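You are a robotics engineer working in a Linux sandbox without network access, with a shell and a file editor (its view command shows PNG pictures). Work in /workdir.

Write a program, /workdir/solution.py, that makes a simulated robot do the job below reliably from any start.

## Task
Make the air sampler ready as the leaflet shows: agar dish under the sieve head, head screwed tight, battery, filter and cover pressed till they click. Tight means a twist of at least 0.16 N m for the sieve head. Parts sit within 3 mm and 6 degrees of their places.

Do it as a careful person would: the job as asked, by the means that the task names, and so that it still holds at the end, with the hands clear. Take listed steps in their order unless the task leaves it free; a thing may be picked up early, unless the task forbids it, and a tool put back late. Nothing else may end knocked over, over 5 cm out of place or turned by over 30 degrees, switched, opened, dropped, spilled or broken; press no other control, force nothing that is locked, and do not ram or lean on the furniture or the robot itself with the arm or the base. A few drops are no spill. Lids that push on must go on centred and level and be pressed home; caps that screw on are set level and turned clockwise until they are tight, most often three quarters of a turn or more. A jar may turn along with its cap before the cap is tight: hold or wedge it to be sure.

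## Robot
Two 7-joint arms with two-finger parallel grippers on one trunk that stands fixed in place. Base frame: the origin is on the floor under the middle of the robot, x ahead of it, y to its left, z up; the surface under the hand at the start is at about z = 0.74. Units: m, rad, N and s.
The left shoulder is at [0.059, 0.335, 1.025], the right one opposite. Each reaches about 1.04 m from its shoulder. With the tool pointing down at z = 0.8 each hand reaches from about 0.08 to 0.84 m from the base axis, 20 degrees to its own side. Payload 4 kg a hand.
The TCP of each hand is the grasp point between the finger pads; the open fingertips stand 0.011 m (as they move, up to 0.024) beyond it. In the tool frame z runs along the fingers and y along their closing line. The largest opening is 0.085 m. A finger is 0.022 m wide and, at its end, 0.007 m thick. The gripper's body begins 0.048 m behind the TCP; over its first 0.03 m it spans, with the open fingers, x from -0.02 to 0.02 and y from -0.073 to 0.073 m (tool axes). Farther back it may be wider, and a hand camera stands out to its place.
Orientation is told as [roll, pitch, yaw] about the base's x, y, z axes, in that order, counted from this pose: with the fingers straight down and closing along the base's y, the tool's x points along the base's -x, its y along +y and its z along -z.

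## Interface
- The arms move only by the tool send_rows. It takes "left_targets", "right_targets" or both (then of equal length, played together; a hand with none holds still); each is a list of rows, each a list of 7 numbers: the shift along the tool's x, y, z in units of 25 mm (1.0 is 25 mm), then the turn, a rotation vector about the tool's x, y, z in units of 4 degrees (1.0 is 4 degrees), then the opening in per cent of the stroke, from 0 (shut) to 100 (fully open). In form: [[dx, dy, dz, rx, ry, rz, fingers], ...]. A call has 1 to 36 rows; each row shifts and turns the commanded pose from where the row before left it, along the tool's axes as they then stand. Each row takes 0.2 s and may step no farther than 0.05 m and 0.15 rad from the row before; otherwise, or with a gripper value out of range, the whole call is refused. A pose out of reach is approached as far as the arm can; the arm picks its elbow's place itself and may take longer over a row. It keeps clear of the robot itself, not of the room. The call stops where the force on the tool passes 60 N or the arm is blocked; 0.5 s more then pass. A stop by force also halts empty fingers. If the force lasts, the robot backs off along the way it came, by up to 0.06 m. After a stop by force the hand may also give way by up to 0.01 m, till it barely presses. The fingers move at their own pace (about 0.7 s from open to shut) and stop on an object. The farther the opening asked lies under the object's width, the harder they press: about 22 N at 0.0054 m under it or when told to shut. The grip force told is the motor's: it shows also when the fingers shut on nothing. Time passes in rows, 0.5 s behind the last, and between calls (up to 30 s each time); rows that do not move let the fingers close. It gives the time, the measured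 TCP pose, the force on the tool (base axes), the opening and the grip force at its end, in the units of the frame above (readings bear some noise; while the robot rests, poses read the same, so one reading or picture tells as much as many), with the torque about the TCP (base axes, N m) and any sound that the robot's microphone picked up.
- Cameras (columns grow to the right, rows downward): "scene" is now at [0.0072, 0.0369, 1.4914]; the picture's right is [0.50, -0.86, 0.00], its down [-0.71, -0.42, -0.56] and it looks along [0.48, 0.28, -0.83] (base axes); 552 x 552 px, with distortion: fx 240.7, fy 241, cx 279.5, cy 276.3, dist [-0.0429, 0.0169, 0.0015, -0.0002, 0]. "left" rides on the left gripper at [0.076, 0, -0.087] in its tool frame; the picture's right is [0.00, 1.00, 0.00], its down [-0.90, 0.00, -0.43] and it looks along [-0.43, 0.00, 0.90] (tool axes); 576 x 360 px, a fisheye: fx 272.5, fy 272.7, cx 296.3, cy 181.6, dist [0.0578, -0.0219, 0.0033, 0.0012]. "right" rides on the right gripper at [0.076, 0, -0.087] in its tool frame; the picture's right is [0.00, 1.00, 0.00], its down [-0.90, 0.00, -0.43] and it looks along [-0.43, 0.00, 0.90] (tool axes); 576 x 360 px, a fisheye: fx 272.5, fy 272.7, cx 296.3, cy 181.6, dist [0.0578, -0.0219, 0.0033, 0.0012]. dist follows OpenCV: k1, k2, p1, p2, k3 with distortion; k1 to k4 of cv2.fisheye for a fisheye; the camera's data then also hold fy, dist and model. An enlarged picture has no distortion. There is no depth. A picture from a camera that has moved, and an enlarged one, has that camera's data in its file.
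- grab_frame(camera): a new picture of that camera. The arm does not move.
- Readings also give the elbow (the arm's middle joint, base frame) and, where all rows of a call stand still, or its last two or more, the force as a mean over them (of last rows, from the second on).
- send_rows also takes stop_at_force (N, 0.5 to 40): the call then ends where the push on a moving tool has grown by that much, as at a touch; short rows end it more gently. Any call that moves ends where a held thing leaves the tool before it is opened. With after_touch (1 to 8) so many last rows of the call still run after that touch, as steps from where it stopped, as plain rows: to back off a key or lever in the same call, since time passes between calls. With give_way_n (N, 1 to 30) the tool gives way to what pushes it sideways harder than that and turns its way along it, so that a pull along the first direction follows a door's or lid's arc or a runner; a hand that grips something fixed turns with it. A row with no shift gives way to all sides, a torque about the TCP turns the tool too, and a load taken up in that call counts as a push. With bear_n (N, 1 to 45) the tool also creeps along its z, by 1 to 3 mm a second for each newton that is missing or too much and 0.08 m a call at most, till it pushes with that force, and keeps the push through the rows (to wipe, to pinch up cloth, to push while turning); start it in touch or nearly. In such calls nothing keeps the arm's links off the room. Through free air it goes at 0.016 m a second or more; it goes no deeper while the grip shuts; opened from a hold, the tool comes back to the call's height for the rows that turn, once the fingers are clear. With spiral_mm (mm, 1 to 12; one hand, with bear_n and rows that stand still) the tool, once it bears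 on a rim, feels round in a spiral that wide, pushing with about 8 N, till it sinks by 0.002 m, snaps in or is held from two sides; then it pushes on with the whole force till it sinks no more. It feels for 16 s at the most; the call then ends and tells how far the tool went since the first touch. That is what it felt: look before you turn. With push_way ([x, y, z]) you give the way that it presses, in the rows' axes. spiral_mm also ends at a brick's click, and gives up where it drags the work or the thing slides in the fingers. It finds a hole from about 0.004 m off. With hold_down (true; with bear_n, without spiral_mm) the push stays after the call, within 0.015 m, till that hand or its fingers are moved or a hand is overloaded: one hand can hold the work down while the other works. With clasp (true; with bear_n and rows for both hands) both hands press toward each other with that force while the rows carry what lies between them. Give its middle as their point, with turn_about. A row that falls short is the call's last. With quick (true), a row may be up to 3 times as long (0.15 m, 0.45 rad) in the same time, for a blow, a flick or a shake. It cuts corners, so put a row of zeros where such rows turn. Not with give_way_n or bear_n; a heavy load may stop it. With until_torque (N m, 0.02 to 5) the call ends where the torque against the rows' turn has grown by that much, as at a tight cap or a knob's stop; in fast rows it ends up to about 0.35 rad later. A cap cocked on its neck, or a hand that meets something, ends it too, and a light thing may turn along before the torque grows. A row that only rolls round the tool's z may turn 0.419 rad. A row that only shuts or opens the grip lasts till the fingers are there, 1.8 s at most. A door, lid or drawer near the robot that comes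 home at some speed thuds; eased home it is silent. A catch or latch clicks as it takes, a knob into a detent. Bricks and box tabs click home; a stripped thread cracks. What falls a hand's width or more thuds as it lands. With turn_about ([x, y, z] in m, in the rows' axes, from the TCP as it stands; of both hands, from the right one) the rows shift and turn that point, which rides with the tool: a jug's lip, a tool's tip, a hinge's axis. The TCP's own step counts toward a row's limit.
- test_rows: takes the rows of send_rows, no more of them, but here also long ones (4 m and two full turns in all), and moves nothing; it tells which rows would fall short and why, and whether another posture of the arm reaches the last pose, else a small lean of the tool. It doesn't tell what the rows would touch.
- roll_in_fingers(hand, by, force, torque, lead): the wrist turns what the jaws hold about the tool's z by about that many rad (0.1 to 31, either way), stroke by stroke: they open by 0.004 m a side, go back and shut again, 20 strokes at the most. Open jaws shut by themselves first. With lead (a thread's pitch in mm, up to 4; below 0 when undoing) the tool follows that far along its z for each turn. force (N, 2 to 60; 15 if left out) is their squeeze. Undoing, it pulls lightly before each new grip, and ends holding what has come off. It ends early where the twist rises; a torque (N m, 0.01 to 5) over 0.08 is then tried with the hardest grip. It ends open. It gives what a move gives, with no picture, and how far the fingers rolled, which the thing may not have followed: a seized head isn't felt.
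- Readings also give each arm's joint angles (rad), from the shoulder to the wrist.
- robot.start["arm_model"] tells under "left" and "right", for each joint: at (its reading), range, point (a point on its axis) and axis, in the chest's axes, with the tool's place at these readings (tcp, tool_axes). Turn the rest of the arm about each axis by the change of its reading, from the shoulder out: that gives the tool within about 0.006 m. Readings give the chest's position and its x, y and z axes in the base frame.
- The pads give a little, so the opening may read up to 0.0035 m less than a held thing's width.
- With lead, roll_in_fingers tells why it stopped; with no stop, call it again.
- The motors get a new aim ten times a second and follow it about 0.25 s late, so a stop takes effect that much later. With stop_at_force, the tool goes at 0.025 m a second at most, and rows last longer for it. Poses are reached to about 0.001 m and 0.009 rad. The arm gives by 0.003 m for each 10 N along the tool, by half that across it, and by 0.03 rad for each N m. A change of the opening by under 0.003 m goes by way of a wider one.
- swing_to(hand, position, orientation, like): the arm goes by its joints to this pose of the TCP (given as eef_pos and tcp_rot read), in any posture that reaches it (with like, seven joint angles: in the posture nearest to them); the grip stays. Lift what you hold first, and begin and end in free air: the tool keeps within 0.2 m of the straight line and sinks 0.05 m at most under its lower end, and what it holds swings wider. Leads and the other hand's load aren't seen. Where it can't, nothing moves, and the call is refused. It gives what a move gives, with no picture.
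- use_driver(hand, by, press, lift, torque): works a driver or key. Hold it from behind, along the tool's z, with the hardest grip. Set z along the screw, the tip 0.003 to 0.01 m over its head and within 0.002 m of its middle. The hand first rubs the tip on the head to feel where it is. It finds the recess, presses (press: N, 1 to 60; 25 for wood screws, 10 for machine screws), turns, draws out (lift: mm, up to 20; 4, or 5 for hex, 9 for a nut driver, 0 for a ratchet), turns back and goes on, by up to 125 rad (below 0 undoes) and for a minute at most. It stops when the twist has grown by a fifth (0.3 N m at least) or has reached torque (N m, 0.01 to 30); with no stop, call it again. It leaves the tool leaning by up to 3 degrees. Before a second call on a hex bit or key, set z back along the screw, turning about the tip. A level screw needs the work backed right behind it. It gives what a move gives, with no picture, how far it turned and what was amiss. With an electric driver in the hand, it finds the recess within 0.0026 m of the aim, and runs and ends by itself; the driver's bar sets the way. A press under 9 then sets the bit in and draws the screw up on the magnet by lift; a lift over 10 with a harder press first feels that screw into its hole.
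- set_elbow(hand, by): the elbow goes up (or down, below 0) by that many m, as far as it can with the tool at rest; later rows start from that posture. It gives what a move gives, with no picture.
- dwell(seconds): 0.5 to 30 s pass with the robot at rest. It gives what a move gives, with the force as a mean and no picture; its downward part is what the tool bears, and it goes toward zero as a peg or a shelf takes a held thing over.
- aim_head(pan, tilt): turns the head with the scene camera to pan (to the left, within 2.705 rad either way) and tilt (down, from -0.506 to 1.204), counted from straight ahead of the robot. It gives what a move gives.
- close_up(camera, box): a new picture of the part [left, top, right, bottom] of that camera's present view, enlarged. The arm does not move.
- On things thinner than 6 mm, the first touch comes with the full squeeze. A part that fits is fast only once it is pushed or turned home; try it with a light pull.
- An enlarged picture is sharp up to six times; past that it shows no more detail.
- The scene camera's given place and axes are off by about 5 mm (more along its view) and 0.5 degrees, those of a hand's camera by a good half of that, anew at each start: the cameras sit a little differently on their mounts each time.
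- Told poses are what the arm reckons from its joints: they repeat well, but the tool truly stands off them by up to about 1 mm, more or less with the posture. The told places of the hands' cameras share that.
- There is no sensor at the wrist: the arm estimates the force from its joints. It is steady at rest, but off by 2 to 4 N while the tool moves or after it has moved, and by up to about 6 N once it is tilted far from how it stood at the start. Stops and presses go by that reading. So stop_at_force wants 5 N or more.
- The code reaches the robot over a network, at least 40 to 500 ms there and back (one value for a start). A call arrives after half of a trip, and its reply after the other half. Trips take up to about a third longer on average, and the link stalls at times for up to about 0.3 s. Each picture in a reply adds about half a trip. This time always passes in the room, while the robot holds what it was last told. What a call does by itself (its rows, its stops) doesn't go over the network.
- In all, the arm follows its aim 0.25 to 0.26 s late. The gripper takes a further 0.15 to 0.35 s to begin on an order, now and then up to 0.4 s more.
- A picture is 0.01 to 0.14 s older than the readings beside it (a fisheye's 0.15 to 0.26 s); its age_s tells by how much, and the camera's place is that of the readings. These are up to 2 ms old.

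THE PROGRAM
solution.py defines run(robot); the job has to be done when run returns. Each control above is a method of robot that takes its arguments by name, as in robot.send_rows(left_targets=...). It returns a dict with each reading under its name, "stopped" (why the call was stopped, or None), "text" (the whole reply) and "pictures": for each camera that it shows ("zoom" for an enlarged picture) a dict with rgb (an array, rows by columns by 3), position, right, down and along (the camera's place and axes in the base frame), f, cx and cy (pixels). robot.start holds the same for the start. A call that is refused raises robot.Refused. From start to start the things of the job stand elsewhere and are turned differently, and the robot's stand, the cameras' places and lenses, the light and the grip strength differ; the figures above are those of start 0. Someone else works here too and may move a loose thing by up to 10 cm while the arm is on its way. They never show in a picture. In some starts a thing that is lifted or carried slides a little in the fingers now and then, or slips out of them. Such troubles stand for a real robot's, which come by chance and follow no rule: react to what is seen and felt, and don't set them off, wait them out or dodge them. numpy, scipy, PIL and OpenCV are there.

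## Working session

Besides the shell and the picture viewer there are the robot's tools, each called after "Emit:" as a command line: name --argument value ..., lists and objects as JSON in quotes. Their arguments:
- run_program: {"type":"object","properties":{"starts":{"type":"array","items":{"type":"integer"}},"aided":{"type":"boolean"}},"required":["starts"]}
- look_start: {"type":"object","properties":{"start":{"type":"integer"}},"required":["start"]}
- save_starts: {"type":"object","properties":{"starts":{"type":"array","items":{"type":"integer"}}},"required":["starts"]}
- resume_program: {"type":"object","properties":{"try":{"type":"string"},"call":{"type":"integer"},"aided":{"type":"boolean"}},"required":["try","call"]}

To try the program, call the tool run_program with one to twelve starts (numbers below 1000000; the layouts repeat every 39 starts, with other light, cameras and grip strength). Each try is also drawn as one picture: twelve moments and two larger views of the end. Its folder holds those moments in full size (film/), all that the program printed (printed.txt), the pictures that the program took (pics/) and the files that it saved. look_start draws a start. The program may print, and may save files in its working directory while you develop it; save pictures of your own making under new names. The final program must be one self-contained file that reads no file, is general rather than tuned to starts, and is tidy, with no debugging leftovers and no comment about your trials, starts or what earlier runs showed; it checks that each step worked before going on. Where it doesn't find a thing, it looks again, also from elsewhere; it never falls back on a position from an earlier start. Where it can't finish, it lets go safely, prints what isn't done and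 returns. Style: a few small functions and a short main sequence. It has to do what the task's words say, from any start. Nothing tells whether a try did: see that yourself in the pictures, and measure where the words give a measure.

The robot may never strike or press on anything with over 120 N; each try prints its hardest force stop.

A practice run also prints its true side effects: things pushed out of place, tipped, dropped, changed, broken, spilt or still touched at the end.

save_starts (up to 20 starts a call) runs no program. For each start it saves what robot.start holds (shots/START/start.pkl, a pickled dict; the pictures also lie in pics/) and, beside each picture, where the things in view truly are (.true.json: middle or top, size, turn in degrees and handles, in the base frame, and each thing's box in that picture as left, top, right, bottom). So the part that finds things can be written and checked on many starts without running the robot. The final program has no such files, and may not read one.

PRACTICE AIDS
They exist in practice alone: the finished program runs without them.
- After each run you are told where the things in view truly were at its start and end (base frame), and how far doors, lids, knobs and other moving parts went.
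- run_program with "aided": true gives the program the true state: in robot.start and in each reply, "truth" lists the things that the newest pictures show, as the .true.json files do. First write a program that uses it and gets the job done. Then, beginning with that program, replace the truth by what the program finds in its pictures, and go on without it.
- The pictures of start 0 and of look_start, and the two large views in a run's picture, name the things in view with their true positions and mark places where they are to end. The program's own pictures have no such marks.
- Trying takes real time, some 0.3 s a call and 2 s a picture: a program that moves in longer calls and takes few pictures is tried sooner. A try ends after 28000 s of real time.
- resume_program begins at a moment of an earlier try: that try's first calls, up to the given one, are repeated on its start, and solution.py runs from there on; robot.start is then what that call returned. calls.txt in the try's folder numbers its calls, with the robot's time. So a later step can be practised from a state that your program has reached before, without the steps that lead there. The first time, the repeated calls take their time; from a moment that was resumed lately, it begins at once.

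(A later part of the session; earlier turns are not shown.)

```bash
cd /workdir && cat src/a_*.py src/b_*.py
```

```text
"""Makes the air sampler ready in the leaflet's order: battery, filter, dish, sieve head, cover.

Things are modelled as a few rounded blocks. The same blocks serve to find them in pictures, to
measure them by their outlines and to keep the hands clear of them. Poses are 4 x 4 matrices.
"""
from collections import Counter, namedtuple
from copy import copy
from functools import lru_cache
from itertools import product

import cv2
import numpy as np
from numpy.linalg import inv
from scipy.spatial.transform import Rotation

MM = 0.001
TABLE_Z = 0.74
UP = np.array([0.0, 0.0, 1.0])
TOOL_DOWN = np.diag([-1.0, 1.0, -1.0, 1.0])


# ------------------------------------------------------------------------------------- shapes

Solid = namedtuple("Solid", "colour x y low high half_x half_y corner bevel under wall")


def block(colour, length, width, low, high, x=0, y=0, corner=0, bevel=0, under=0, wall=np.inf):
    """An upright block in mm, rounded at its corners, its upper edge and its under edge."""
    sizes = (x, y, low, high, length / 2, width / 2, corner, bevel, under, wall)
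    return Solid(colour, *(MM * size for size in sizes))


def disc(colour, diameter, low, high, **details):
    return block(colour, diameter, diameter, low, high, corner=diameter / 2, **details)


SHAPES = {
    "table": [block("table", 780, 425, -1, 0)],
    "leaflet": [block("print", 426, 245, -4, 2, y=182.5), block("not table", 420, 70, -3, 0, y=35)],
    "sampler": [block("white", 200, 96, 4, 48, corner=6, bevel=6, under=6),
                block("dark", 33, 55, 48, 63, x=-68), disc("dark", 33, 48, 60, x=-12),
                disc("metal", 58, 48, 51, x=55, bevel=1), disc(None, 47, 51, 65, x=55)],
    "battery": [block("yellow", 22, 44, 0, 40, under=1.6), block("black", 22.4, 44.4, 40, 46),
                block("yellow", 22, 44, 46, 50.7, bevel=1.6)],
    "filter": [disc("blue", 31.9, 44.2, 49, bevel=1), disc("blue", 31.9, 11, 15),
               disc("white", 31.9, 15, 44.2), disc("blue", 17, 0, 11)],
    "dish": [disc("red", 35.9, 6, 6.1), disc("rim", 36.9, 15.1, 15.11),
             disc(None, 36, 0, 6), disc(None, 38, 0, 15, wall=1)],
    "head": [disc("metal", 52.6, 32.2, 32.21), disc("holes", 35.3, 32.2, 32.21), disc(None, 54.6, 0, 31.2)],
    "cover": [disc("green", 61.5, 0, 10, bevel=1.3), disc(None, 18, 10, 27)],
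    "fallen dish": [disc("pink", 37.6, 0, 6), disc("white", 37.6, 6, 15)],
    "fallen head": [disc("metal", 55, 0, 32.2, bevel=1), disc("metal", 55.2, -0.1, -0.09),
                    disc("metal", 49.4, -0.1, -0.09), disc("holes", 35.3, 32.3, 32.31)],
}
FALLEN_LOOKS = {"dish": "fallen dish", "head": "fallen head"}
# What the hands keep away from, with a margin: in the table's, the leaflet's and the base frame.
ROOM = [block(None, 3000, 900, -50, 0), block(None, 4000, 400, 0, 1500, y=395),
        block(None, 1000, 900, 0, 40, x=-1160), block(None, 200, 320, 0, 40, x=-590, y=-340),
        block(None, 1000, 400, 0, 320, x=-1090, y=215)]
BOARD = [block(None, 428, 330, -60, 4, y=150)]
TRUNK = [block(None, 270, 920, 840, 910), disc(None, 150, 900, 1600),
         disc(None, 140, 900, 1400, x=60, y=330), disc(None, 140, 900, 1400, x=60, y=-330)]
IDLE_HAND = [block(None, 175, 160, -400, 20, x=25, corner=50)]
# The grey flanks and the rubber faces of the open finger pads, in a frame along the closing line.
ACROSS = np.array([[1.0, 0, 0, 0], [0, 0, -1, 0], [0, 1, 0, 0], [0, 0, 0, 1]])
OPEN_PADS = [solid for side in (-1, 1) for solid in (
    block("metal", 0.01, 34.1, side * 46.6 - 2.5, side * 46.6 + 2.5, x=11, y=-9.55),
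    block("black", 22.3, 44, side * 43.4 - 0.75, side * 43.4 + 0.75, y=-11, corner=5))]

# In the sampler's frame: a part's place along it, and the height of its foot at the mouth and when
# seated. Over the part's foot: the fingertips and the middle of the hold. Its widths to the fingers.
Part = namedtuple("Part", "x mouth seat tips hold widths")
PARTS = {name: Part(*(MM * np.array(size) for size in sizes)) for name, sizes in {
    "battery": (-68, 63, 48, 21, 38, (44, 22)),
    "filter": (-12, 60, 49, 22, 37, (32,)),
    "dish": (55, 65, 60, 7.5, 13, (38,)),
    "head": (55, 65, 61, 15, 25, (54,)),
    "cover": (55, 84, 77, 13, 22, (18,)),
}.items()}
CLICKING = ("battery", "filter", "cover")
COLOURFUL = ("battery", "filter", "dish", "cover")


def fingertip(opening):
    """How far the fingertips stand beyond the TCP; the fingers swing on 57 mm links."""
    return np.sqrt(0.05715 ** 2 - (opening / 2 - 0.005) ** 2) - 0.0324


def finger_solids(opening):
    """Pad, back and knuckle of both fingers, in the tool frame."""
    tip, half = fingertip(opening) / MM, opening / 2 / MM
    layers = [(23, 0, 7.5, 38, 0), (18, 7, 14, 45, 7), (38, 2, 34, 100, 40)]
    return [block(None, width, outer - inner, tip - back, tip - front, y=side * (half + (inner + outer) / 2))
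            for width, inner, outer, back, front in layers for side in (-1, 1)]


def hand_balls(opening):
    """Centres and radii of balls that fill the hand, its camera and the wrist, in the tool frame."""
    tip, half = fingertip(opening) / MM, opening / 2 / MM
    finger = [(x, half + 3.5, tip - 3.5, 4) for x in (-8, 0, 8)]
    finger += [(x, half + 7, tip - back, 7.5) for x in (-4, 4) for back in (14, 24, 34)]
    finger += [(x, half + 18, tip - 54, 16) for x in (-4, 4)] + [(0, half / 2 + 33, -54, 20), (0, 50, -75, 22)]
    body = [(0, 0, -90, 42), (0, 0, -135, 46), (0, 0, -185, 48), (0, 0, -245, 50), (0, 0, -310, 60),
            (82, 0, -102, 27), (60, 0, -125, 22), (-48, 0, -125, 25), (50, 25, -170, 28), (50, -25, -170, 28)]
    balls = MM * np.array(body + finger + [(x, -y, z, radius) for x, y, z, radius in finger])
    return balls[:, :3], balls[:, 3]


# ----------------------------------------------------------------------------------- geometry

def frame(position=(0, 0, 0), yaw=0.0, pitch=0.0, roll=0.0):
    """A pose, or a stack of poses if the arguments are arrays."""
    angles = np.stack(np.broadcast_arrays(roll, pitch, yaw), -1)
    shape = np.broadcast_shapes(angles.shape, np.shape(position))[:-1]
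    turn = Rotation.from_euler("xyz", angles.reshape(-1, 3)).as_matrix()
    pose = np.tile(np.eye(4), shape + (1, 1))
    pose[..., :3, :3] = turn.reshape(angles.shape + (3,))
    pose[..., :3, 3] = position
    return pose


def angles_of(pose):
    """Yaw, pitch and roll of a pose."""
    return Rotation.from_matrix(pose[:3, :3]).as_euler("ZYX")


def gap(pose, other):
    return np.linalg.norm(pose[..., :3, 3] - other[..., :3, 3], axis=-1)


def grid(xs, ys, zs=(0.0,)):
    return np.stack(np.meshgrid(xs, ys, zs), -1).reshape(-1, 3)


def spins(count):
    """Turns about z, evenly spread over the circle."""
    return frame(yaw=np.arange(count) * 2 * np.pi / count)


def turn_between(poses, other):
    """Roughly the angle between poses."""
    return np.abs(poses - other)[..., :3, :3].max((-2, -1))


def combined(poses, others):
    """Each of some poses followed by each of some others."""
    return (poses[:, None] @ others).reshape(-1, 4, 4)


def shifted(pose, offset):
    return frame(offset) @ pose


def carry(pose, points):
    """Points given in the frame of a pose (or of each of a stack), in the frame outside it."""
    return points @ np.swapaxes(pose[..., :3, :3], -1, -2) + pose[..., None, :3, 3]


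def distance_to(solid, points):
    """Signed distance from points, in the frame of a thing, to one of its solids."""
    dx = np.abs(points[..., 0] - solid.x) - solid.half_x + solid.corner
    dy = np.abs(points[..., 1] - solid.y) - solid.half_y + solid.corner
    side = np.hypot(dx.clip(0), dy.clip(0)) + np.maximum(dx, dy).clip(None, 0) - solid.corner
    side = np.maximum(side, -side - solid.wall)
    over = np.maximum(solid.low - points[..., 2], points[..., 2] - solid.high)
    return np.hypot(side.clip(0), over.clip(0)) + np.maximum(side, over).clip(None, 0)


def distance(bodies, points):
    """Signed distance from points to the nearest of some (solids, pose) bodies."""
    nearest = np.ones(points.shape[:-1])
    for solids, pose in bodies:
        local = (points - pose[:3, 3]) @ pose[:3, :3]
        for solid in solids:
            nearest = np.minimum(nearest, distance_to(solid, local))
    return nearest


@lru_cache(maxsize=None)
def vertices(solid):
    """Points whose convex hull is the solid."""
    angle = (np.arange(64) + 0.5) * np.pi / 32
    way = np.stack([np.cos(angle), np.sin(angle)], 1)
    arc = [(1 - np.sin(a), 1 - np.cos(a)) for a in np.linspace(0, np.pi / 2, 5)]
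    levels = ([(solid.high - solid.bevel * depth, solid.bevel * inset) for depth, inset in arc]
              + [(solid.low + solid.under * depth, solid.under * inset) for depth, inset in arc])
    rings = []
    for z, inset in levels:
        radius = max(solid.corner - inset, 0)
        core = np.array([solid.half_x, solid.half_y]) - inset - radius
        rings.append(np.c_[np.sign(way) * core + way * radius + [solid.x, solid.y], np.full(64, z)])
    return np.unique(np.vstack(rings), axis=0)


def hull(solids):
    return np.vstack([vertices(solid) for solid in solids])


def height_of(name):
    return max(solid.high for solid in SHAPES[name])


def grounded(name, pose):
    """The pose, raised or lowered till the thing's lowest point is at height 0."""
    return shifted(pose, -carry(pose, hull(SHAPES[name]))[:, 2].min() * UP)


# ------------------------------------------------------------------------------------- vision

SPANS = (16, 10, 6, 4, 2.5, 2.5)    # how far off, in pixels, the rounds of a fit look for edges


def ramp(value, zero, one):
    return np.clip((value - zero) / (one - zero), 0, 1)


def colour_maps(rgb):
    """How much each pixel has each colour; the table, the bluest bright area, tells the light's cast."""
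    image = cv2.GaussianBlur(rgb, (0, 0), 0.8) + 8
    red, blue = (np.log(image[..., k] / image[..., 1]) for k in (0, 2))
    light = image.mean(2)
    blueness = np.where((blue - red < 0.55) & (np.abs(blue + red) < 0.13) & (light > 80), blue - red, -1)
    table = blueness >= np.percentile(blueness, 97) - 0.18
    table &= light > 0.8 * np.percentile(light[table], 90)
    red, blue = red - np.median(red[table]) - 0.15, blue - np.median(blue[table]) + 0.18
    light = light / np.median(light[table])
    plain = ramp(np.hypot(red, blue), 0.19, 0.11)
    maps = {
        "yellow": ramp(-blue, 0.3, 0.6) * ramp(np.abs(red - 0.15), 0.5, 0.3),
        "green": ramp(np.minimum(-red, -blue), 0.15, 0.3) * ramp(-red, 0.28, 0.45),
        "blue": ramp(blue - red, 0.62, 0.85) * ramp(blue, 0.2, 0.35),
        "red": ramp(red, 0.08, 0.25) * ramp(blue, -0.4, -0.2),
        "pink": ramp(red, -0.01, 0.05) * ramp(np.hypot(red, blue - 0.05), 0.25, 0.18) * ramp(light, 0.5, 0.7),
        "white": plain * ramp(light, 0.6, 0.85),
        "metal": plain * ramp(light, 0.3, 0.5),
        "dark": ramp(np.hypot(red, blue), 0.4, 0.25) * ramp(light, 0.95, 0.75),
        "black": ramp(light, 0.7, 0.5),
    }
    maps["table"] = ramp(np.hypot(red + 0.15, blue - 0.18), 0.18, 0.1) * ramp(light, 0.45, 0.6)
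    maps["not table"] = 1 - maps["table"]
    maps["rim"] = cv2.GaussianBlur(light, (0, 0), 1.0) / cv2.GaussianBlur(light, (0, 0), 2.5) - 1
    maps["holes"] = -maps["rim"]
    maps["print"] = ramp(cv2.GaussianBlur(np.abs(maps["rim"]), (0, 0), 5), 0.006, 0.016) * maps["not table"]
    return maps


def camera_pose(picture):
    pose = np.eye(4)
    pose[:3] = np.transpose([picture[key] for key in ("right", "down", "along", "position")])
    return pose


class View:
    """A picture, the pose of its camera and the bodies that screen a part of it."""

    def __init__(self, picture, pose=None, screens=()):
        self.picture, self.screens = picture, list(screens)
        self.pose = camera_pose(picture) if pose is None else pose
        self.rgb = picture["rgb"].astype(np.float32)
        self.maps = colour_maps(self.rgb)
        self.is_close = self.pose[2, 3] < TABLE_Z + 0.5

    def behind(self, bodies):
        view = copy(self)
        view.screens = self.screens + bodies
        return view

    def project(self, points):
        local = (points - self.pose[:3, 3]) @ self.pose[:3, :3]
        centre = np.array([self.picture["cx"], self.picture["cy"]]) - 0.5
        return local[..., :2] / local[..., 2:].clip(0.01) * self.picture["f"] + centre

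    def holds(self, pixels):
        return ((pixels > 3) & (pixels < np.array(self.rgb.shape[1::-1]) - 4)).all(-1)

    def unhidden(self, points, bodies):
        rays = points + np.multiply.outer(np.geomspace(0.004, 0.8, 60), self.pose[:3, 3] - points)
        return distance(bodies, rays).min(0) > -0.2 * MM

    def shows(self, points):
        return self.holds(self.project(points)) & self.unhidden(points, self.screens)


def sample(image, pixels):
    """Values of an image at rows of pixel positions."""
    return cv2.remap(image, pixels.astype(np.float32), None, cv2.INTER_LINEAR,
                     borderMode=cv2.BORDER_REPLICATE)


def outline(view, corners, pose):
    """Points on the silhouette round some corners of a thing, and their outward picture normals."""
    pixels = view.project(carry(pose, corners))
    loop = cv2.convexHull(pixels.astype(np.float32), returnPoints=False)[:, 0]
    start, end = loop, np.roll(loop, -1)
    sides = pixels[end] - pixels[start]
    lengths = np.linalg.norm(sides, axis=1) + 1e-9
    ends = np.cumsum(lengths)
    along = np.arange(0.5, ends[-1], max(3, ends[-1] / 250))
    k = np.searchsorted(ends, along)
    back = ((ends[k] - along) / lengths[k])[:, None]
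    normals = np.c_[sides[k, 1], -sides[k, 0]] / lengths[k, None]
    return corners[start[k]] * back + corners[end[k]] * (1 - back), normals


def find_edges(view, colour, pixels, normals, span):
    """Along each normal, the nearby edge at which the colour ends, and how distinct it is."""
    steps = np.arange(-span - 3, span + 3.25, 0.5)
    lines = pixels[:, None] + steps[:, None] * normals[:, None]
    across = normals[:, None, ::-1] * [1, -1]
    profile = sum(sample(view.rgb, lines + k * across) for k in (-1, 0, 1)) / 3
    slope = np.linalg.norm(np.roll(profile, -2, 1) - np.roll(profile, 2, 1), axis=2)
    share = sample(view.maps[colour], lines)
    gate = np.maximum(np.roll(share, 4, 1) * (1 - np.roll(share, -4, 1)), 0.3 * (span < 5))
    if colour == "metal":
        gate = 0.7
    elif colour in ("rim", "holes"):
        gate, slope = 1.0, 300 * share.clip(0)
    peak = (slope >= np.roll(slope, 1, 1)) & (slope > np.roll(slope, -1, 1)) & (np.abs(steps) <= span)
    merit = peak * gate * ramp(slope, 6, 40)
    rows, k = np.arange(len(pixels)), (merit * np.sqrt(slope) / (1 + (steps / span) ** 2)).argmax(1)
    before, at, after = (slope[rows, k + i] for i in (-1, 0, 1))
    offset = steps[k] + 0.25 * ((after - before) / (2 * at - before - after + 1e-6)).clip(-1, 1)
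    return pixels + offset[:, None] * normals, merit[rows, k]


def match_outline(view, solids, pose, span):
    """Visible outline points of a thing, with their normals, matched pixels and weights."""
    matches = [(np.zeros((0, 3)), np.zeros((0, 2)), np.zeros((0, 2)), np.zeros(0))]
    for solid in solids:
        if solid.colour in (None, "print"):
            continue
        points, normals = outline(view, vertices(solid), pose)
        pixels = view.project(carry(pose, points))
        in_front = view.screens + [([other for other in solids if other != solid], pose)]
        seen = view.holds(pixels) & view.unhidden(carry(pose, points), in_front)
        if seen.any():
            points, normals, pixels = points[seen], normals[seen], pixels[seen]
            matches.append((points, normals, *find_edges(view, solid.colour, pixels, normals, span)))
    return [np.concatenate(column) for column in zip(*matches)]


def fit(view, solids, guess, slack, axes=None, spans=SPANS):
    """Moves a thing till its outline lies on the picture's edges.

    slack is how unsure the guess is along and about the x, y and z of a frame (a level one by default).
    Gives the pose and the share of the visible outline that an edge bears out.
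    """
    def moved(change):
        x, y, z, roll, pitch, yaw = np.moveaxis(change * slack, -1, 0)
        return axes @ frame(np.stack([x, y, z], -1), yaw, pitch, roll) @ inv(axes) @ guess

    axes = frame(guess[:3, 3]) if axes is None else axes
    change = np.zeros(6)
    for span in spans:
        points, normals, found, merit = match_outline(view, solids, moved(change), span)
        if len(points) < 12:
            return guess, 0.0
        for _ in range(4):
            trials = moved(change + np.vstack([np.zeros(6), 0.01 * np.eye(6)]))
            errors = ((view.project(carry(trials, points)) - found) * normals).sum(-1)
            error, slopes = errors[0], (errors[1:] - errors[0]) / 0.01
            weighted = slopes * merit / (1 + (error / (0.2 * span)) ** 2) / span ** 2
            change = change - np.linalg.solve(weighted @ slopes.T + np.eye(6), weighted @ error + change)
    near_enough = np.clip(0.5 * MM * view.picture["f"] / gap(view.pose, guess), 1.2, 2)
    return moved(change), np.mean((merit > 0.08) & (np.abs(error) < near_enough))


def borne_out(view, solids, pose, support):
    """How many points of a thing's outline lie on edges of the picture."""
    return support * len(match_outline(view, solids, pose, SPANS[-1])[0])


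def best_fit(fits):
    return max(fits, key=lambda result: result[1])


def refit(view, solids, pose, slack, axes=None):
    """Measures a thing anew, both as if it had moved a little and as if it had not."""
    return best_fit(fit(view, solids, pose, slack, axes, spans) for spans in (SPANS, SPANS[2:]))


def colour_score(view, solids, turn, places):
    """For a thing turned so at each place: how well it has its colours, and lacks them round about."""
    def share(colour, points):
        pixels = view.project(places[:, None] + points)
        return cv2.remap(view.maps[colour], pixels.astype(np.float32), None, cv2.INTER_LINEAR).mean(1)

    middle, spread = shifted(turn, places.mean(0)), np.linspace(-0.92, 0.92, 7)
    coloured, shares, weights = [s for s in solids if s.colour not in (None, "rim", "holes")], 0, 1e-6
    for solid in coloured:
        points = grid(solid.x + solid.half_x * spread, solid.y + solid.half_y * spread,
                      np.linspace(solid.low, solid.high, 7)[1::2])
        points = points[distance_to(solid, points) < 1e-6]
        seen = view.unhidden(carry(middle, points), [([s for s in solids if s != solid], middle)])
        if seen.any():
            shares += seen.mean() * share(solid.colour, carry(turn, points[seen]))
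            weights += seen.mean()
    points, normals = outline(view, hull(coloured), middle)
    halo = carry(turn, points) + (5 * MM + 0.06 * solids[0].half_x) * normals @ view.pose[:3, :2].T
    return shares / weights - 0.7 * share(solids[0].colour, halo[::len(halo) // 40 + 1])


def search(view, solids, places, turns, count, least_score):
    """The few most likely, distinct poses of a thing among some places and turns."""
    main, found = solids[0], []
    probes = grid([-0.4 * main.half_x, 0.4 * main.half_x], [-0.7 * main.half_y, 0.7 * main.half_y],
                  [(main.low + main.high) / 2])
    middles = places + carry(np.array(turns), probes).mean((0, 1))
    to_colour = cv2.distanceTransform((view.maps[main.colour] < 0.3).astype(np.uint8), cv2.DIST_L2, 3)
    pixels = view.project(middles)
    near = view.holds(pixels)
    near[near] = (to_colour[tuple(pixels[near].astype(int).T[::-1])] / view.picture["f"]
                  * np.linalg.norm(middles[near] - view.pose[:3, 3], axis=1) < 0.05)
    places = places[near][view.shows(middles[near])]
    for turn in turns if len(places) else ():
        pixels = view.project(places[:, None] + carry(turn, probes))
        likely = places[(sample(view.maps[main.colour], pixels) * view.holds(pixels)).mean(1) > 0.3]
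        if len(likely):
            scores = colour_score(view, solids, turn, likely)
            found += [(scores[k], shifted(turn, likely[k])) for k in np.argsort(-scores)[:max(40 // len(turns), 4)]]
    best = []
    for score, pose in sorted(found, key=lambda entry: -entry[0]):
        if score < least_score or len(best) == count:
            break
        if all(gap(pose, other) > 0.012 + 0.15 * main.half_x or turn_between(pose, other) > 0.6 for _, other in best):
            best.append((score, pose))
    return best
```

```bash
cd /workdir && cat src/c_*.py
```

```text
# --------------------------------------------------------------------------------------- arms

class Trouble(Exception):
    """A step did not come out as it should."""


class NoRoom(Trouble):
    """Neither hand can get to where it is needed."""


STROKE = 0.085
WIDE, NEAR = (180, 0), (125, 25)    # parts of a hand camera's view: half size and drop, in pixels


class Arm:
    """One arm with its gripper and camera."""

    def __init__(self, robot, side):
        self.robot, self.side, self.reply = robot, side, robot.start
        model = robot.start["arm_model"][side]
        points = np.array(model["point"] + [model["tcp"]]) + robot.start["chest position"]
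        self.shoulder = np.r_[points[0, :2], points[1, 2]]
        self.links = np.linalg.norm(np.diff(points[1::2], axis=0), axis=1)
        self.sense = -np.sign(model["axis"][0][2])
        self.mount = inv(self.pose) @ camera_pose(robot.start["pictures"][side])
        self.mount_support = 0.0
        self.home = self.pose
        self.jaws = STROKE
        self.load = None        # the name of the held part
        self.grip = None        # its pose in the tool frame
        self.heard = ""
        self.shunned = []       # poses that it could not get to

    def read(self, name):
        return np.array(self.reply[f"{self.side}_{name}"])

    @property
    def pose(self):
        return frame(self.read("eef_pos"), *self.read("tcp_rot")[::-1]) @ TOOL_DOWN

    @property
    def parked(self):
        return gap(self.pose, self.home) < 0.02

    def to_polar(self, pose):
        """Radius and bearing from the shoulder, height, wrist turn, pitch and roll of a tool pose."""
        x, y = pose[:2, 3] - self.shoulder[:2]
        yaw, pitch, roll = angles_of(pose @ TOOL_DOWN)
        bearing = np.arctan2(y, x)
        return np.array([np.hypot(x, y), bearing, pose[2, 3], (yaw - bearing) % (2 * np.pi) - np.pi, pitch, roll])

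    def from_polar(self, polar):
        radius, bearing, height, turn, pitch, roll = np.transpose(polar)
        places = [self.shoulder[0] + radius * np.cos(bearing), self.shoulder[1] + radius * np.sin(bearing), height]
        return frame(np.transpose(places), turn + bearing + np.pi, pitch, roll) @ TOOL_DOWN

    def sweep(self, stops):
        """Poses a row apart that lead through some polar poses."""
        polar = []
        for start, end in zip(stops, stops[1:]):
            out, around, up, turn, pitch, roll = end - start
            length = np.linalg.norm([out, around * max(start[0], end[0]), up])
            count = int(max(length / 0.035, (abs(turn + around) + abs(pitch) + abs(roll)) / 0.14)) + 1
            polar.append(np.linspace(start, end, count + 1)[1:])
        return self.from_polar(np.vstack(polar))

    def joints_for(self, poses):
        """Joint angles that reach the poses with the elbow up."""
        upper, fore, hand = self.links
        x, y, z = np.moveaxis(poses[..., :3, 3] - hand * poses[..., :3, 2] - self.shoulder, -1, 0)
        bearing = np.arctan2(y, x)
        elbow = np.arccos(np.clip((x * x + y * y + z * z - upper ** 2 - fore ** 2) / (2 * upper * fore), -1, 1))
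        lift = np.arctan2(np.hypot(x, y), z) - np.arctan2(fore * np.sin(elbow), upper + fore * np.cos(elbow))
        wrist = inv(frame(yaw=bearing, pitch=lift + elbow)) @ poses
        twist = np.arctan2(wrist[..., 1, 2], wrist[..., 0, 2])
        bend = np.arccos(wrist[..., 2, 2].clip(-1, 1))
        roll = np.arctan2(-wrist[..., 2, 1], wrist[..., 2, 0])
        return np.stack([-self.sense * bearing, lift, 0 * lift, elbow, self.sense * twist, bend,
                         self.sense * roll], -1)

    def elbow_for(self, poses):
        turn, lift = np.moveaxis(self.joints_for(poses)[..., :2], -1, 0)
        return self.shoulder + self.links[0] * frame(yaw=-self.sense * turn, pitch=lift)[..., :3, 2]

    def strain(self, poses):
        """0 for a comfortable posture, 1 or more for one too near the ends of the joints."""
        elbow, twist, bend, roll = np.moveaxis(np.abs(self.joints_for(poses))[..., 3:], -1, 0)
        return np.max([(1.0 - elbow) / 0.55, (elbow - 2.25) / 0.2, (twist - 1.2) / 1.2, (bend - 1.75) / 0.2,
                       (0.45 - bend) / 0.3, (roll - 1.9) / 0.7], axis=0).clip(0)

    def take_in(self, reply):
        self.reply = reply
        self.heard += " " + str(reply.get("heard", ""))

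    def follow(self, poses, start=None, **options):
        """Sends the tool through the poses, a row each. Gives why it stopped, if it did."""
        steps = inv(np.array([self.pose if start is None else start, *poses[:-1]])) @ poses
        turns = Rotation.from_matrix(steps[:, :3, :3]).as_rotvec(degrees=True)
        rows = np.c_[steps[:, :3, 3] / 0.025, turns / 4, np.full(len(steps), 100 * self.jaws / STROKE)].tolist()
        for first in range(0, len(rows), 36):
            self.take_in(self.robot.send_rows(**{f"{self.side}_targets": rows[first:first + 36]}, **options))
            if "out of reach" in self.reply["text"] or "arm was blocked" in self.reply["text"]:
                self.shunned.append(poses[-1])
                raise Trouble(f"the {self.side} arm fell short of its aim")
            if self.reply["stopped"]:
                return self.reply["stopped"]
        return None

    def run_through(self, poses, start=None):
        stopped = self.follow(poses, start)
        if stopped:
            raise Trouble(stopped)

    def move(self, goal):
        """A straight move through free air."""
        self.run_through(line(self.pose, goal, 0.025))

    def feel(self, goal, force, step=0.005):
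        """A slow straight move that ends early at a push. Gives whether it did."""
        return bool(self.follow(line(self.pose, goal, step), stop_at_force=force))

    def approach(self, goal):
        """A slow straight move on which nothing should be touched."""
        if self.feel(goal, 8) and gap(self.pose, goal) > 0.002:
            self.shunned.append(goal)
            raise Trouble(f"the {self.side} hand met something on its way")

    def swing(self, goal):
        self.take_in(self.robot.swing_to(hand=self.side, position=goal[:3, 3].tolist(),
                                         orientation=angles_of(goal @ TOOL_DOWN)[::-1].tolist(),
                                         like=self.joints_for(goal).tolist()))
        if self.reply["stopped"]:
            raise Trouble(self.reply["stopped"])

    def raise_elbow(self):
        self.take_in(self.robot.set_elbow(hand=self.side, by=0.15))
        note("elbow raised", self.read("elbow"), self.read("joint angles"), self.pose)

    def set_jaws(self, opening):
        self.jaws = np.clip(opening, 0, STROKE)
        self.follow([self.pose])

    def close_on(self, width, squeeze):
        self.set_jaws(width - squeeze)
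        note("gripped", self.read("opening"), self.read("grip_force"))
        if abs(self.read("opening") - width) > 0.004:
            raise Trouble(f"the {self.side} fingers did not close on the part")

    def look(self, part_of_view):
        half, drop = part_of_view
        lens = self.robot.start["pictures"][self.side]
        column, row = round(lens["cx"]), lens["rgb"].shape[0] // 2 + drop
        box = [column - half, row - half, column + half, row + half]
        picture = self.robot.close_up(camera=self.side, box=box)["pictures"]["zoom"]
        return View(picture, self.pose @ self.mount, [(finger_solids(self.read("opening")), self.pose)])

    def calibrate(self):
        """Finds how the camera truly sits on the hand, from the open finger pads in its picture."""
        view = self.look(NEAR)
        view.screens = []
        slack = np.array([0.003] * 3 + [0.006] * 3)
        pose, offsets = self.pose @ ACROSS, np.linspace(-0.009, 0.009, 7)
        for tries in (grid(offsets, [0], offsets[1::2]), grid([0], offsets), grid([0], offsets / 3)):
            pose, support = best_fit(fit(view, OPEN_PADS, guess, slack) for guess in pose @ frame(tries))
        pose = pose @ inv(ACROSS)
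        note("calibrate", self.side, support, inv(self.pose) @ pose)
        if support > self.mount_support:
            self.mount, self.mount_support = inv(pose) @ view.pose, support


def line(start, goal, step):
    """Poses a row apart on the straight way from start to goal."""
    turn = Rotation.from_matrix((inv(start) @ goal)[:3, :3]).as_rotvec()
    count = int(max(gap(start, goal) / step, np.linalg.norm(turn) / 0.14)) + 1
    share = np.linspace(0, 1, count + 1)[1:, None]
    poses = frame(start[:3, 3] + share * (goal - start)[:3, 3])
    poses[:, :3, :3] = start[:3, :3] @ Rotation.from_rotvec(share * turn).as_matrix()
    return poses
```

```bash
cd /workdir && cat src/d_*.py
```

```text
# -------------------------------------------------------------------------------------- bench

class Bench:
    """The arms, and where things stood when they were last seen."""

    def __init__(self, robot):
        self.robot = robot
        self.arms = [Arm(robot, "left"), Arm(robot, "right")]
        self.loose = {}         # poses in the base frame
        self.fitted = {}        # poses in the sampler's frame
        self.secured = set()    # parts that have clicked or are screwed tight

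    def pose_of(self, name):
        return self.loose["sampler"] @ self.fitted[name] if name in self.fitted else self.loose[name]

    def seat(self, name):
        return self.loose["sampler"] @ frame((PARTS[name].x, 0, PARTS[name].seat))

    def room_at(self, points):
        """How far points are from the wall and the furniture."""
        return distance([(ROOM, self.loose["table"])], points)

    def shape(self, look):
        """The solids that make up a look; the sampler's include the parts that are fitted to it."""
        fitted = self.fitted if look == "sampler" else {}
        return SHAPES[look] + [solid._replace(x=seat[0, 3], low=solid.low + seat[2, 3], high=solid.high + seat[2, 3])
                               for part, seat in fitted.items() for solid in SHAPES[part]]

    def things(self, but=None):
        """The leaflet, the sampler and the parts as (solids, pose) bodies."""
        poses = {name: self.pose_of(name) for name in [*self.loose, *(self.fitted if but != "sampler" else ())]}
        poses.update({arm.load: arm.pose @ arm.grip for arm in self.arms if arm.load})
        return [(BOARD if name == "leaflet" else SHAPES[name], pose)
                for name, pose in poses.items() if name not in (but, "table")]


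# ----------------------------------------------------------------------------------- planning

TRAVEL_Z = TABLE_Z + 0.165      # the height of the TCP on the way from place to place
MOST_LEAN = np.radians(58)
LEANS = np.radians([0, 8, -8, 15, -15, 22, -22, 32, -32, 45, -45])
SLANTS = np.radians([45, -45, 54, -54, 75, -75, 100, -100, 120, -120, 135, -135, 144, -144])


def above(poses):
    poses = poses.copy()
    poses[..., 2, 3] = poses[..., 2, 3].clip(TRAVEL_Z)
    return poses


def cost(bench, arm, poses, opening, but, margin):
    """How awkward each pose is for a hand; infinite where it can't go."""
    strain = arm.strain(poses)
    usable = (strain < 1) & (poses[..., 2, 2] < -np.cos(MOST_LEAN))
    total = np.where(usable, strain ** 2, np.inf)
    centres, radii = hand_balls(opening)
    points = carry(poses[usable], centres)
    idle = [(IDLE_HAND, other.home) for other in bench.arms if other is not arm]
    for body in [(ROOM, bench.loose["table"]), (TRUNK, frame())] + idle + bench.things(but):
        room = (distance([body], points) - radii).min(-1)
        total[usable] += np.where(room > 0, 2 * ramp(room, margin, 0) ** 2, np.inf)
    return total


def descent_cost(bench, arm, poses, opening, but):
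    """The cost of coming straight down to each pose, best with level fingers and the elbow off the wall."""
    way = [poses + share * (above(poses) - poses) for share in (0, 0.12, 0.35, 1)]
    elbow_room = bench.room_at(arm.elbow_for(poses))
    return (cost(bench, arm, np.array(way), opening, but, 0.015).max(0) + 100 * poses[:, 2, 1] ** 2
            + np.where(elbow_room > 0.14, 20 * ramp(elbow_room, 0.26, 0.14) ** 2, np.inf))


def detour(arm, poses):
    """A cost that favours the hand that is out already, turned as it is, and not as it failed before."""
    failures = sum((gap(poses, goal) < 0.2) & (turn_between(poses, goal) < 0.3) for goal in arm.shunned)
    return 0.1 * np.sqrt(turn_between(poses, arm.pose)) + 0.1 * arm.parked + failures ** 2


def easiest(bench, arm, poses, opening, but=None):
    """The cost and the pose that suits a hand best."""
    costs = descent_cost(bench, arm, poses, opening, but) + detour(arm, poses)
    return costs.min(), poses[costs.argmin()]


def cheapest(options, what):
    """The rest of the option whose first entry, its cost, is lowest."""
    best = min(options, key=lambda option: option[0], default=[np.inf])
    note("plan", what, *[getattr(x, "side", x) for x in best if np.ndim(x) < 3])
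    if np.isinf(best[0]):
        raise NoRoom(f"no hand has room to {what}")
    return best[1:]


def route_cost(bench, arm, route):
    """Favours short ways that keep well clear of things, and a held part over the table."""
    costs = 0.2 + cost(bench, arm, route, max(arm.jaws, arm.read("opening")), arm.load, 0.05)
    if arm.load:
        costs += ramp((inv(bench.loose["table"]) @ route)[:, 1, 3], -0.12, -0.22)
    return costs[:-1].sum()


def sweep_to(bench, arm, goal):
    """Takes a hand to a pose above the things by a short, clear way, turning where there is room."""
    start, end = arm.to_polar(arm.pose), arm.to_polar(goal)
    bearings = [start[1], end[1], (start[1] + end[1]) / 2, -0.5 * arm.sense]
    routes = [arm.sweep([start, end])] + [
        arm.sweep([start, np.r_[via, start[3:] * kept], np.r_[via, end[3:] * kept], end])
        for via in grid(np.arange(0.26, 0.7, 0.08), bearings, [max(start[2], end[2])])
        for kept in ([1, 1, 1], [1, 0, 0])]
    costs = [route_cost(bench, arm, route) for route in routes]
    note("travel", arm.side, np.argmin(costs), min(costs), end)
    if np.isinf(min(costs)):
        arm.shunned.append(goal)
        raise Trouble(f"the {arm.side} hand has no clear way")
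    arm.run_through(routes[np.argmin(costs)])


def park(bench, arm):
    if not arm.parked:
        sweep_to(bench, arm, arm.home)


def travel(bench, arm, goal):
    """Parks the other arm and brings this one out, with its elbow up, to a pose above the things."""
    for other in bench.arms:
        if other is not arm:
            park(bench, other)
    if arm.parked:
        _, bearing, _, turn, _, _ = arm.to_polar(goal)
        facing = arm.from_polar([0.27, bearing, 1.0, np.clip(turn, -2, 2), 0, 0])
        sweep_to(bench, arm, facing)
        arm.swing(facing)
    sweep_to(bench, arm, goal)
    if bench.room_at(arm.read("elbow")) < min(0.23, bench.room_at(arm.elbow_for(goal)) - 0.03):
        arm.raise_elbow()


def draw_back(bench, arm):
    """Pulls an arm in, sets its elbow up and parks it as far to its side as the room allows."""
    _, bearing, height, turn, _, _ = arm.to_polar(arm.pose)
    arm.move(arm.from_polar([0.3, bearing, max(height, 1.0), turn, 0, 0]))
    turn = -1.5 * arm.sense * np.sign(arm.read("joint angles")[6])
    arm.swing(arm.from_polar([0.3, bearing, 1.0, turn, 0, 0]))
    arm.calibrate()
    arc = arm.sweep(np.array([[0.26, arm.sense * bearing, 1.0, turn, 0, 0] for bearing in (-0.6, 1.5)]))
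    clear = np.cumprod(bench.room_at(arc[:, :3, 3]) > 0.15)
    arm.home = arc[max(clear.sum() - 1, 0)]
    park(bench, arm)
    if arm.mount_support < 0.8:
        arm.calibrate()
    if arm.mount_support < 0.5:
        raise Trouble(f"the {arm.side} camera does not show the finger pads clearly")


def holds(name):
    """Ways to hold a part: a penalty, the width held and tool poses all round it, in its frame."""
    part = PARTS[name]
    for lean, (quarters, width) in product(LEANS, enumerate(part.widths)):
        depth = (part.hold - part.tips - 0.011 * abs(np.sin(lean))) / np.cos(lean)
        if depth > MM:
            tool = frame(part.hold * UP, quarters * np.pi / 2, lean) @ TOOL_DOWN
            yield 2 * abs(lean), width, symmetries(name) @ tool @ frame((depth - fingertip(width)) * UP)


def slanting_holds(name):
    """Holds for a fallen part: across its body, with room to stand it up, or at worst by its ends."""
    body = max(SHAPES[name], key=lambda solid: solid.half_x * solid.half_y * (solid.high - solid.low))
    halves = [body.half_x, body.half_y]
    for lean, quarters in product(SLANTS, range(len(set(halves)))):
        way, width = -np.array([np.sin(lean), 0, np.cos(lean)]), 2 * halves[1 - quarters]
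        room = [halves[quarters], 0, (body.high - body.low) / 2] - 0.011 * np.abs(way[::-1]) - 0.003
        tips = (body.low + body.high) / 2 * UP + np.sign(way) * np.minimum(room, 0.008 * np.abs(way))
        tool = frame(yaw=quarters * np.pi / 2) @ frame(tips, pitch=lean) @ TOOL_DOWN
        yield 8 * abs(lean), width, symmetries(name) @ tool @ frame(-fingertip(width) * UP)
    length = height_of(name)
    by_ends = frame(length / 2 * UP, roll=np.pi / 2) @ TOOL_DOWN @ frame((0.003 - fingertip(length)) * UP)
    yield 20, length, spins(36) @ by_ends


def touches(point):
    """Ways to put the shut fingertips on a point from above: a penalty and tool poses all round it."""
    for lean in LEANS[:9]:
        tool = frame(pitch=lean) @ TOOL_DOWN @ frame((0.01 * np.sign(lean), 0, -fingertip(0)))
        yield 2 * abs(lean), frame(point) @ spins(24) @ tool


def lets_stand(tool, width):
    """Whether a part in this hold can be stood on the table."""
    centres, radii = hand_balls(width + 0.008)
    return tool[2, 2] < -np.cos(MOST_LEAN) and (carry(tool, centres)[:, 2] > radii).all()


def symmetries(name):
    return spins(2 if name == "battery" else 36)


def rolls(name):
    return spins(4 if name == "battery" else 36)


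# ------------------------------------------------------------------------------------ finding

ON_TABLE = np.array([0.01, 0.01, 0.0003, 0.004, 0.004, 0.15])
LEANING = np.array([0.005, 0.005, 0.002, 0.15, 0.15, 0.15])
PROPPED = np.array([0.01, 0.01, 0.01, 0.2, 0.2, 0.2])
SLID = np.array([0.002, 0.0007, 0.002, 0.01, 0.004, 0.02])
SWUNG = np.array([0.002, 0.0007, 0.002, 0.01, 0.06, 0.02])
IN_SEAT = np.array([0.002, 0.002, 0.002, 0.04, 0.04, 0.04])
SEARCH_X, SEARCH_Y = (-0.65, 0.4), (-0.22, 0.22)    # in the table's frame
Sighting = namedtuple("Sighting", "pose support edges merit")
COLOUR_WEIGHT = 0.6     # of the colour score, beside the edge support, in a merit
# The least colour score and edge support with which a thing counts as found.
CONVINCING = {"leaflet": (0.45, 0.5), "sampler": (0.46, 0.55), "battery": (0.6, 0.55), "filter": (0.48, 0.5),
              "dish": (0.5, 0.5), "head": (0.75, 0.45), "cover": (0.6, 0.6),
              "fallen dish": (0.8, 0.58), "fallen head": (0.88, 0.55),
              "seated battery": (0.3, 0.5), "seated filter": (0.1, 0.55), "seated dish": (0.08, 0.33),
              "seated head": (0, 0.45), "seated cover": (0.3, 0.5)}
# The tilts, in degrees, at which a fallen part comes to rest.
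RESTS = {name: (90, 180) for name in PARTS} | {"cover": (141, 180)}


def find_table(bench):
    """Looks for the table round the spot that the head looks at, and turns the head till it shows."""
    for pan in (None, 0.0, 0.6, -0.6, 1.2, -1.2):
        if pan is not None:
            bench.robot.aim_head(pan=pan, tilt=0.95)
        view = View(bench.robot.grab_frame(camera="scene")["pictures"]["scene"])
        spot = view.pose[:3, 3] + view.pose[:3, 2] * (TABLE_Z - view.pose[2, 3]) / view.pose[2, 2]
        places = spot + grid(*[np.arange(-0.36, 0.37, 0.02)] * 2)
        for _, rough in search(view, SHAPES["table"], places, spins(72)[36:], 1, 0.35):
            pose, support = best_fit(fit(view, SHAPES["table"], guess, ON_TABLE * [3, 3, 0, 0, 0, 1])
                                     for guess in rough @ frame(grid([-0.03, 0, 0.03], [0, 0.035, 0.07])))
            note("table", support, pose)
            if support > 0.42:
                return pose
    raise Trouble("the table is nowhere to be seen")


def tilted(name, tilt, count):
    """The different ways in which a part can lean by so many degrees, with its middle at the origin."""
    sides = spins(4)[:2 if name == "battery" and tilt % 180 else 1]
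    headings = spins(count)[:count if tilt % 180 else count // 2 if name == "battery" else 1]
    return combined(headings, frame(pitch=np.radians(tilt)) @ frame(-height_of(name) / 2 * UP) @ sides)


def table_spots(bench, step, heights=(0.0,)):
    """A grid over the table and the free end of the one next to it."""
    spots = grid(np.arange(*SEARCH_X, step), np.arange(*SEARCH_Y, step), heights)
    return carry(bench.loose["table"], spots[distance([(ROOM[2:], frame())], spots) > 0])


def standing_poses(bench, name):
    """The places and turns in which a thing may stand, and how unsure each of them is."""
    table = bench.loose["table"]
    if name == "leaflet":
        return (carry(table, grid(np.arange(-0.22, 0.22, 0.008), np.arange(-0.04, 0.16, 0.008))),
                frame(yaw=angles_of(table)[0] + np.linspace(-0.3, 0.3, 13), roll=np.radians(75)), ON_TABLE)
    if name == "sampler":
        return table_spots(bench, 0.008), spins(48), ON_TABLE
    return table_spots(bench, 0.004), [grounded(name, turn) for turn in tilted(name, 0, 24)], ON_TABLE


def fallen_poses(bench, name):
    turns = [grounded(name, turn) for tilt in RESTS[name] for turn in tilted(name, tilt, 24)]
    return table_spots(bench, 0.004), turns, ON_TABLE


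def propped_poses(bench, name):
    """Places and turns of a part that has fallen on or against another thing."""
    places = table_spots(bench, 0.007, np.arange(0.02, 0.12, 0.015))
    room = distance(bench.things(name), places)
    turns = np.vstack([tilted(name, tilt, 12) for tilt in range(0, 181, 20)])
    return places[(room > 0.005) & (room < 0.032)], turns, PROPPED


def is_propped(bench, name, pose):
    """Whether a part in this pose is near enough to another thing to rest on it."""
    points = grid(*[np.arange(-0.033, 0.052, 0.003)] * 3)
    inside = points[distance([(SHAPES[name], frame())], points) < MM]
    note("  propped", distance(bench.things(name), carry(pose, inside)).min())
    return distance(bench.things(name), carry(pose, inside)).min() < 0.011


def sightings(bench, view, look, places, turns, slack):
    """The convincing poses among some places and turns."""
    solids, (least_score, least_support) = bench.shape(look), CONVINCING[look]
    for score, guess in search(view, solids, places, turns, 8, least_score):
        pose, support = fit(view, solids, guess, slack)
        if support > least_support:
            note("  sighting", look, score, support, pose, miss(look.split()[-1], pose))
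            yield Sighting(pose, support, borne_out(view, solids, pose, support),
                           COLOUR_WEIGHT * score + support + 0.05 * pose[2, 2])


def seat_sightings(view, name, seat):
    """The pose of a part in its seat, if it shows there."""
    least_score, least_support = CONVINCING["seated " + name]
    pose, support = refit(view, SHAPES[name], seat, IN_SEAT)
    note("  seat", name, support, inv(seat) @ pose, miss(name, pose))
    if support > least_support and view.shows(pose[:3, 3] + height_of(name) * UP):
        score = colour_score(view, SHAPES[name], shifted(pose, -pose[:3, 3]), pose[None, :3, 3])[0]
        note("  seat score", name, score)
        if score > least_score:
            yield Sighting(pose, support, borne_out(view, SHAPES[name], pose, support),
                           COLOUR_WEIGHT * score + support)


def find_anew(bench, view, name, thorough):
    """The best sighting of a thing anywhere in a view: standing, fallen, in its seat or propped."""
    thorough = thorough and name in PARTS and view.is_close
    seen = [Sighting(None, 0, 0, 0), *sightings(bench, view, name, *standing_poses(bench, name))]
    if name in COLOURFUL or thorough:
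        seen += sightings(bench, view, FALLEN_LOOKS.get(name, name), *fallen_poses(bench, name))
    if thorough:
        seen += seat_sightings(view, name, bench.seat(name))
    if name in COLOURFUL and thorough and max(sighting.support for sighting in seen) < 0.8:
        to_beat = 1.1 * max(sighting.edges for sighting in seen)
        seen += [sighting for sighting in sightings(bench, view, name, *propped_poses(bench, name))
                 if sighting.support > 0.72 and sighting.edges > to_beat and is_propped(bench, name, sighting.pose)]
    return max(seen, key=lambda sighting: sighting.merit)


def locate(bench, view, name, thorough=True, least_support=0.5):
    """Measures a loose thing where it was last seen or, if it fits clearly better, elsewhere."""
    view, pose, support, look_about = view.behind(bench.things(name)), bench.loose.get(name), 0, True
    standing = pose is None or pose[2, 2] > 0.7
    if pose is not None:
        pose, support = refit(view, bench.shape(name if standing else FALLEN_LOOKS.get(name, name)), pose, ON_TABLE)
        if support: note("  local", name, support, pose, miss(name, pose))
        support *= support > least_support
        look_about = support < 0.8 and name != "leaflet" and (thorough or view.shows(pose[:3, 3] + 0.02 * UP))
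    if look_about:
        other = find_anew(bench, view, name, thorough)
        if other.support > support + 0.1 * standing:
            pose, support = other.pose, other.support
    if support:
        bench.loose[name] = pose
    return support > 0


def confirm(bench, view, name):
    """Measures a thing once more, just before the hand gets to it. Gives the correction."""
    before = bench.loose[name]
    seen = locate(bench, view, name, least_support=0.38)
    if not seen or gap(before, bench.loose[name]) > 0.006 or turn_between(before, bench.loose[name]) > 0.2:
        raise Trouble(f"the {name} is no longer where it was")
    return bench.loose[name] @ inv(before)


def notice(bench, view, wanted):
    """Brings the places of the loose things in a view up to date. Gives whether the wanted one shows."""
    in_use = [*bench.fitted, *(arm.load for arm in bench.arms)]
    names = [name for name in ("leaflet", "sampler", *PARTS)
             if name not in in_use and (view.is_close or name == wanted or name not in bench.loose)]
    return wanted in [name for name in names if locate(bench, view, name, name == wanted)]


def overview(bench):
    """An enlarged picture of the table from the head camera."""
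    view = View(bench.robot.grab_frame(camera="scene")["pictures"]["scene"])
    pixels = view.project(carry(bench.loose["table"], grid(SEARCH_X, SEARCH_Y)))
    middle, half = (pixels.min(0) + pixels.max(0)) / 2, np.ptp(pixels, axis=0).max() / 2 + 5
    box = np.r_[middle - half, middle + half].round().astype(int).clip(0, len(view.rgb)).tolist()
    return View(bench.robot.close_up(camera="scene", box=box)["pictures"]["zoom"])


def look_down_at(bench, spot):
    """A wide view of a spot on the table from a hand camera, high above it."""
    options = []
    for arm, lean in product(bench.arms, (0, -0.45, 0.45)):
        tool = frame(pitch=lean) @ TOOL_DOWN @ frame((0.075, 0, -0.24))
        awkward, pose = easiest(bench, arm, frame([*spot[:2], TABLE_Z]) @ spins(24) @ tool, STROKE)
        options.append((awkward + 3 * abs(lean), arm, pose))
    arm, pose = cheapest(options, "look at the table")
    arm.jaws = arm.jaws if arm.load else STROKE
    travel(bench, arm, pose)
    return arm.look(WIDE)


def close_views(bench, wanted):
    """Views from the hands: from where they are, where the head sees a thing, then spot by spot."""
    for arm in bench.arms:
        if not arm.parked:
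            yield arm.look(WIDE)
            park(bench, arm)
    if notice(bench, overview(bench), wanted):
        yield look_down_at(bench, bench.loose[wanted][:3, 3])
    for spot in carry(bench.loose["table"], grid([0, 0.25, -0.25, -0.47], [-0.05])):
        yield look_down_at(bench, spot)


def find_leaning(bench, views, name):
    """Tries every tilt where the views show most of a part's colour. Gives the pose that they agree on best."""
    def agreement(pose):
        fits = [(view, *fit(view, solids, pose, IN_SEAT, spans=SPANS[3:])) for view in views]
        return sum(support ** 2 * borne_out(view, solids, pose, support) for view, pose, support in fits)

    look, views = FALLEN_LOOKS.get(name, name), [view.behind(bench.things(name)) for view in views]
    solids, (least_score, least_support), found = SHAPES[look], CONVINCING[look], []
    turns = [grounded(name, turn) for tilt in range(18, 181, 18) for turn in tilted(name, tilt, 16)]
    for view in views:
        for _, rough in search(view, solids, *fallen_poses(bench, name)[:2], 1, 0.8 * least_score):
            x, y, _ = rough[:3, 3] + height_of(name) / 2 * rough[:3, 2]
            places = grid(*[np.linspace(-0.012, 0.012, 7)] * 2) + [x, y, TABLE_Z]
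            for turn in turns:
                guess = shifted(turn, places[colour_score(view, solids, turn, places).argmax()])
                found.append(fit(view, solids, guess, LEANING, frame((x, y, TABLE_Z + 0.02)), SPANS[1:]))
    if found: note("leaning", *[x for p, s in sorted(found, key=lambda f: -f[1])[:12] for x in ("\n   ", s, agreement(p), np.degrees(np.arccos(p[2, 2])), p, miss(name, p))])
    return max((pose for pose, support in found if support > least_support), key=agreement, default=None)


def survey(bench, wanted):
    views = []
    for view in close_views(bench, wanted):
        if notice(bench, view, wanted):
            return
        views.append(view)
    pose = find_leaning(bench, views, wanted) if wanted in PARTS else None
    if pose is None:
        raise Trouble(f"the {wanted} is nowhere to be seen")
    note("leaning at", pose, miss(wanted, pose))
    bench.loose[wanted] = pose
```

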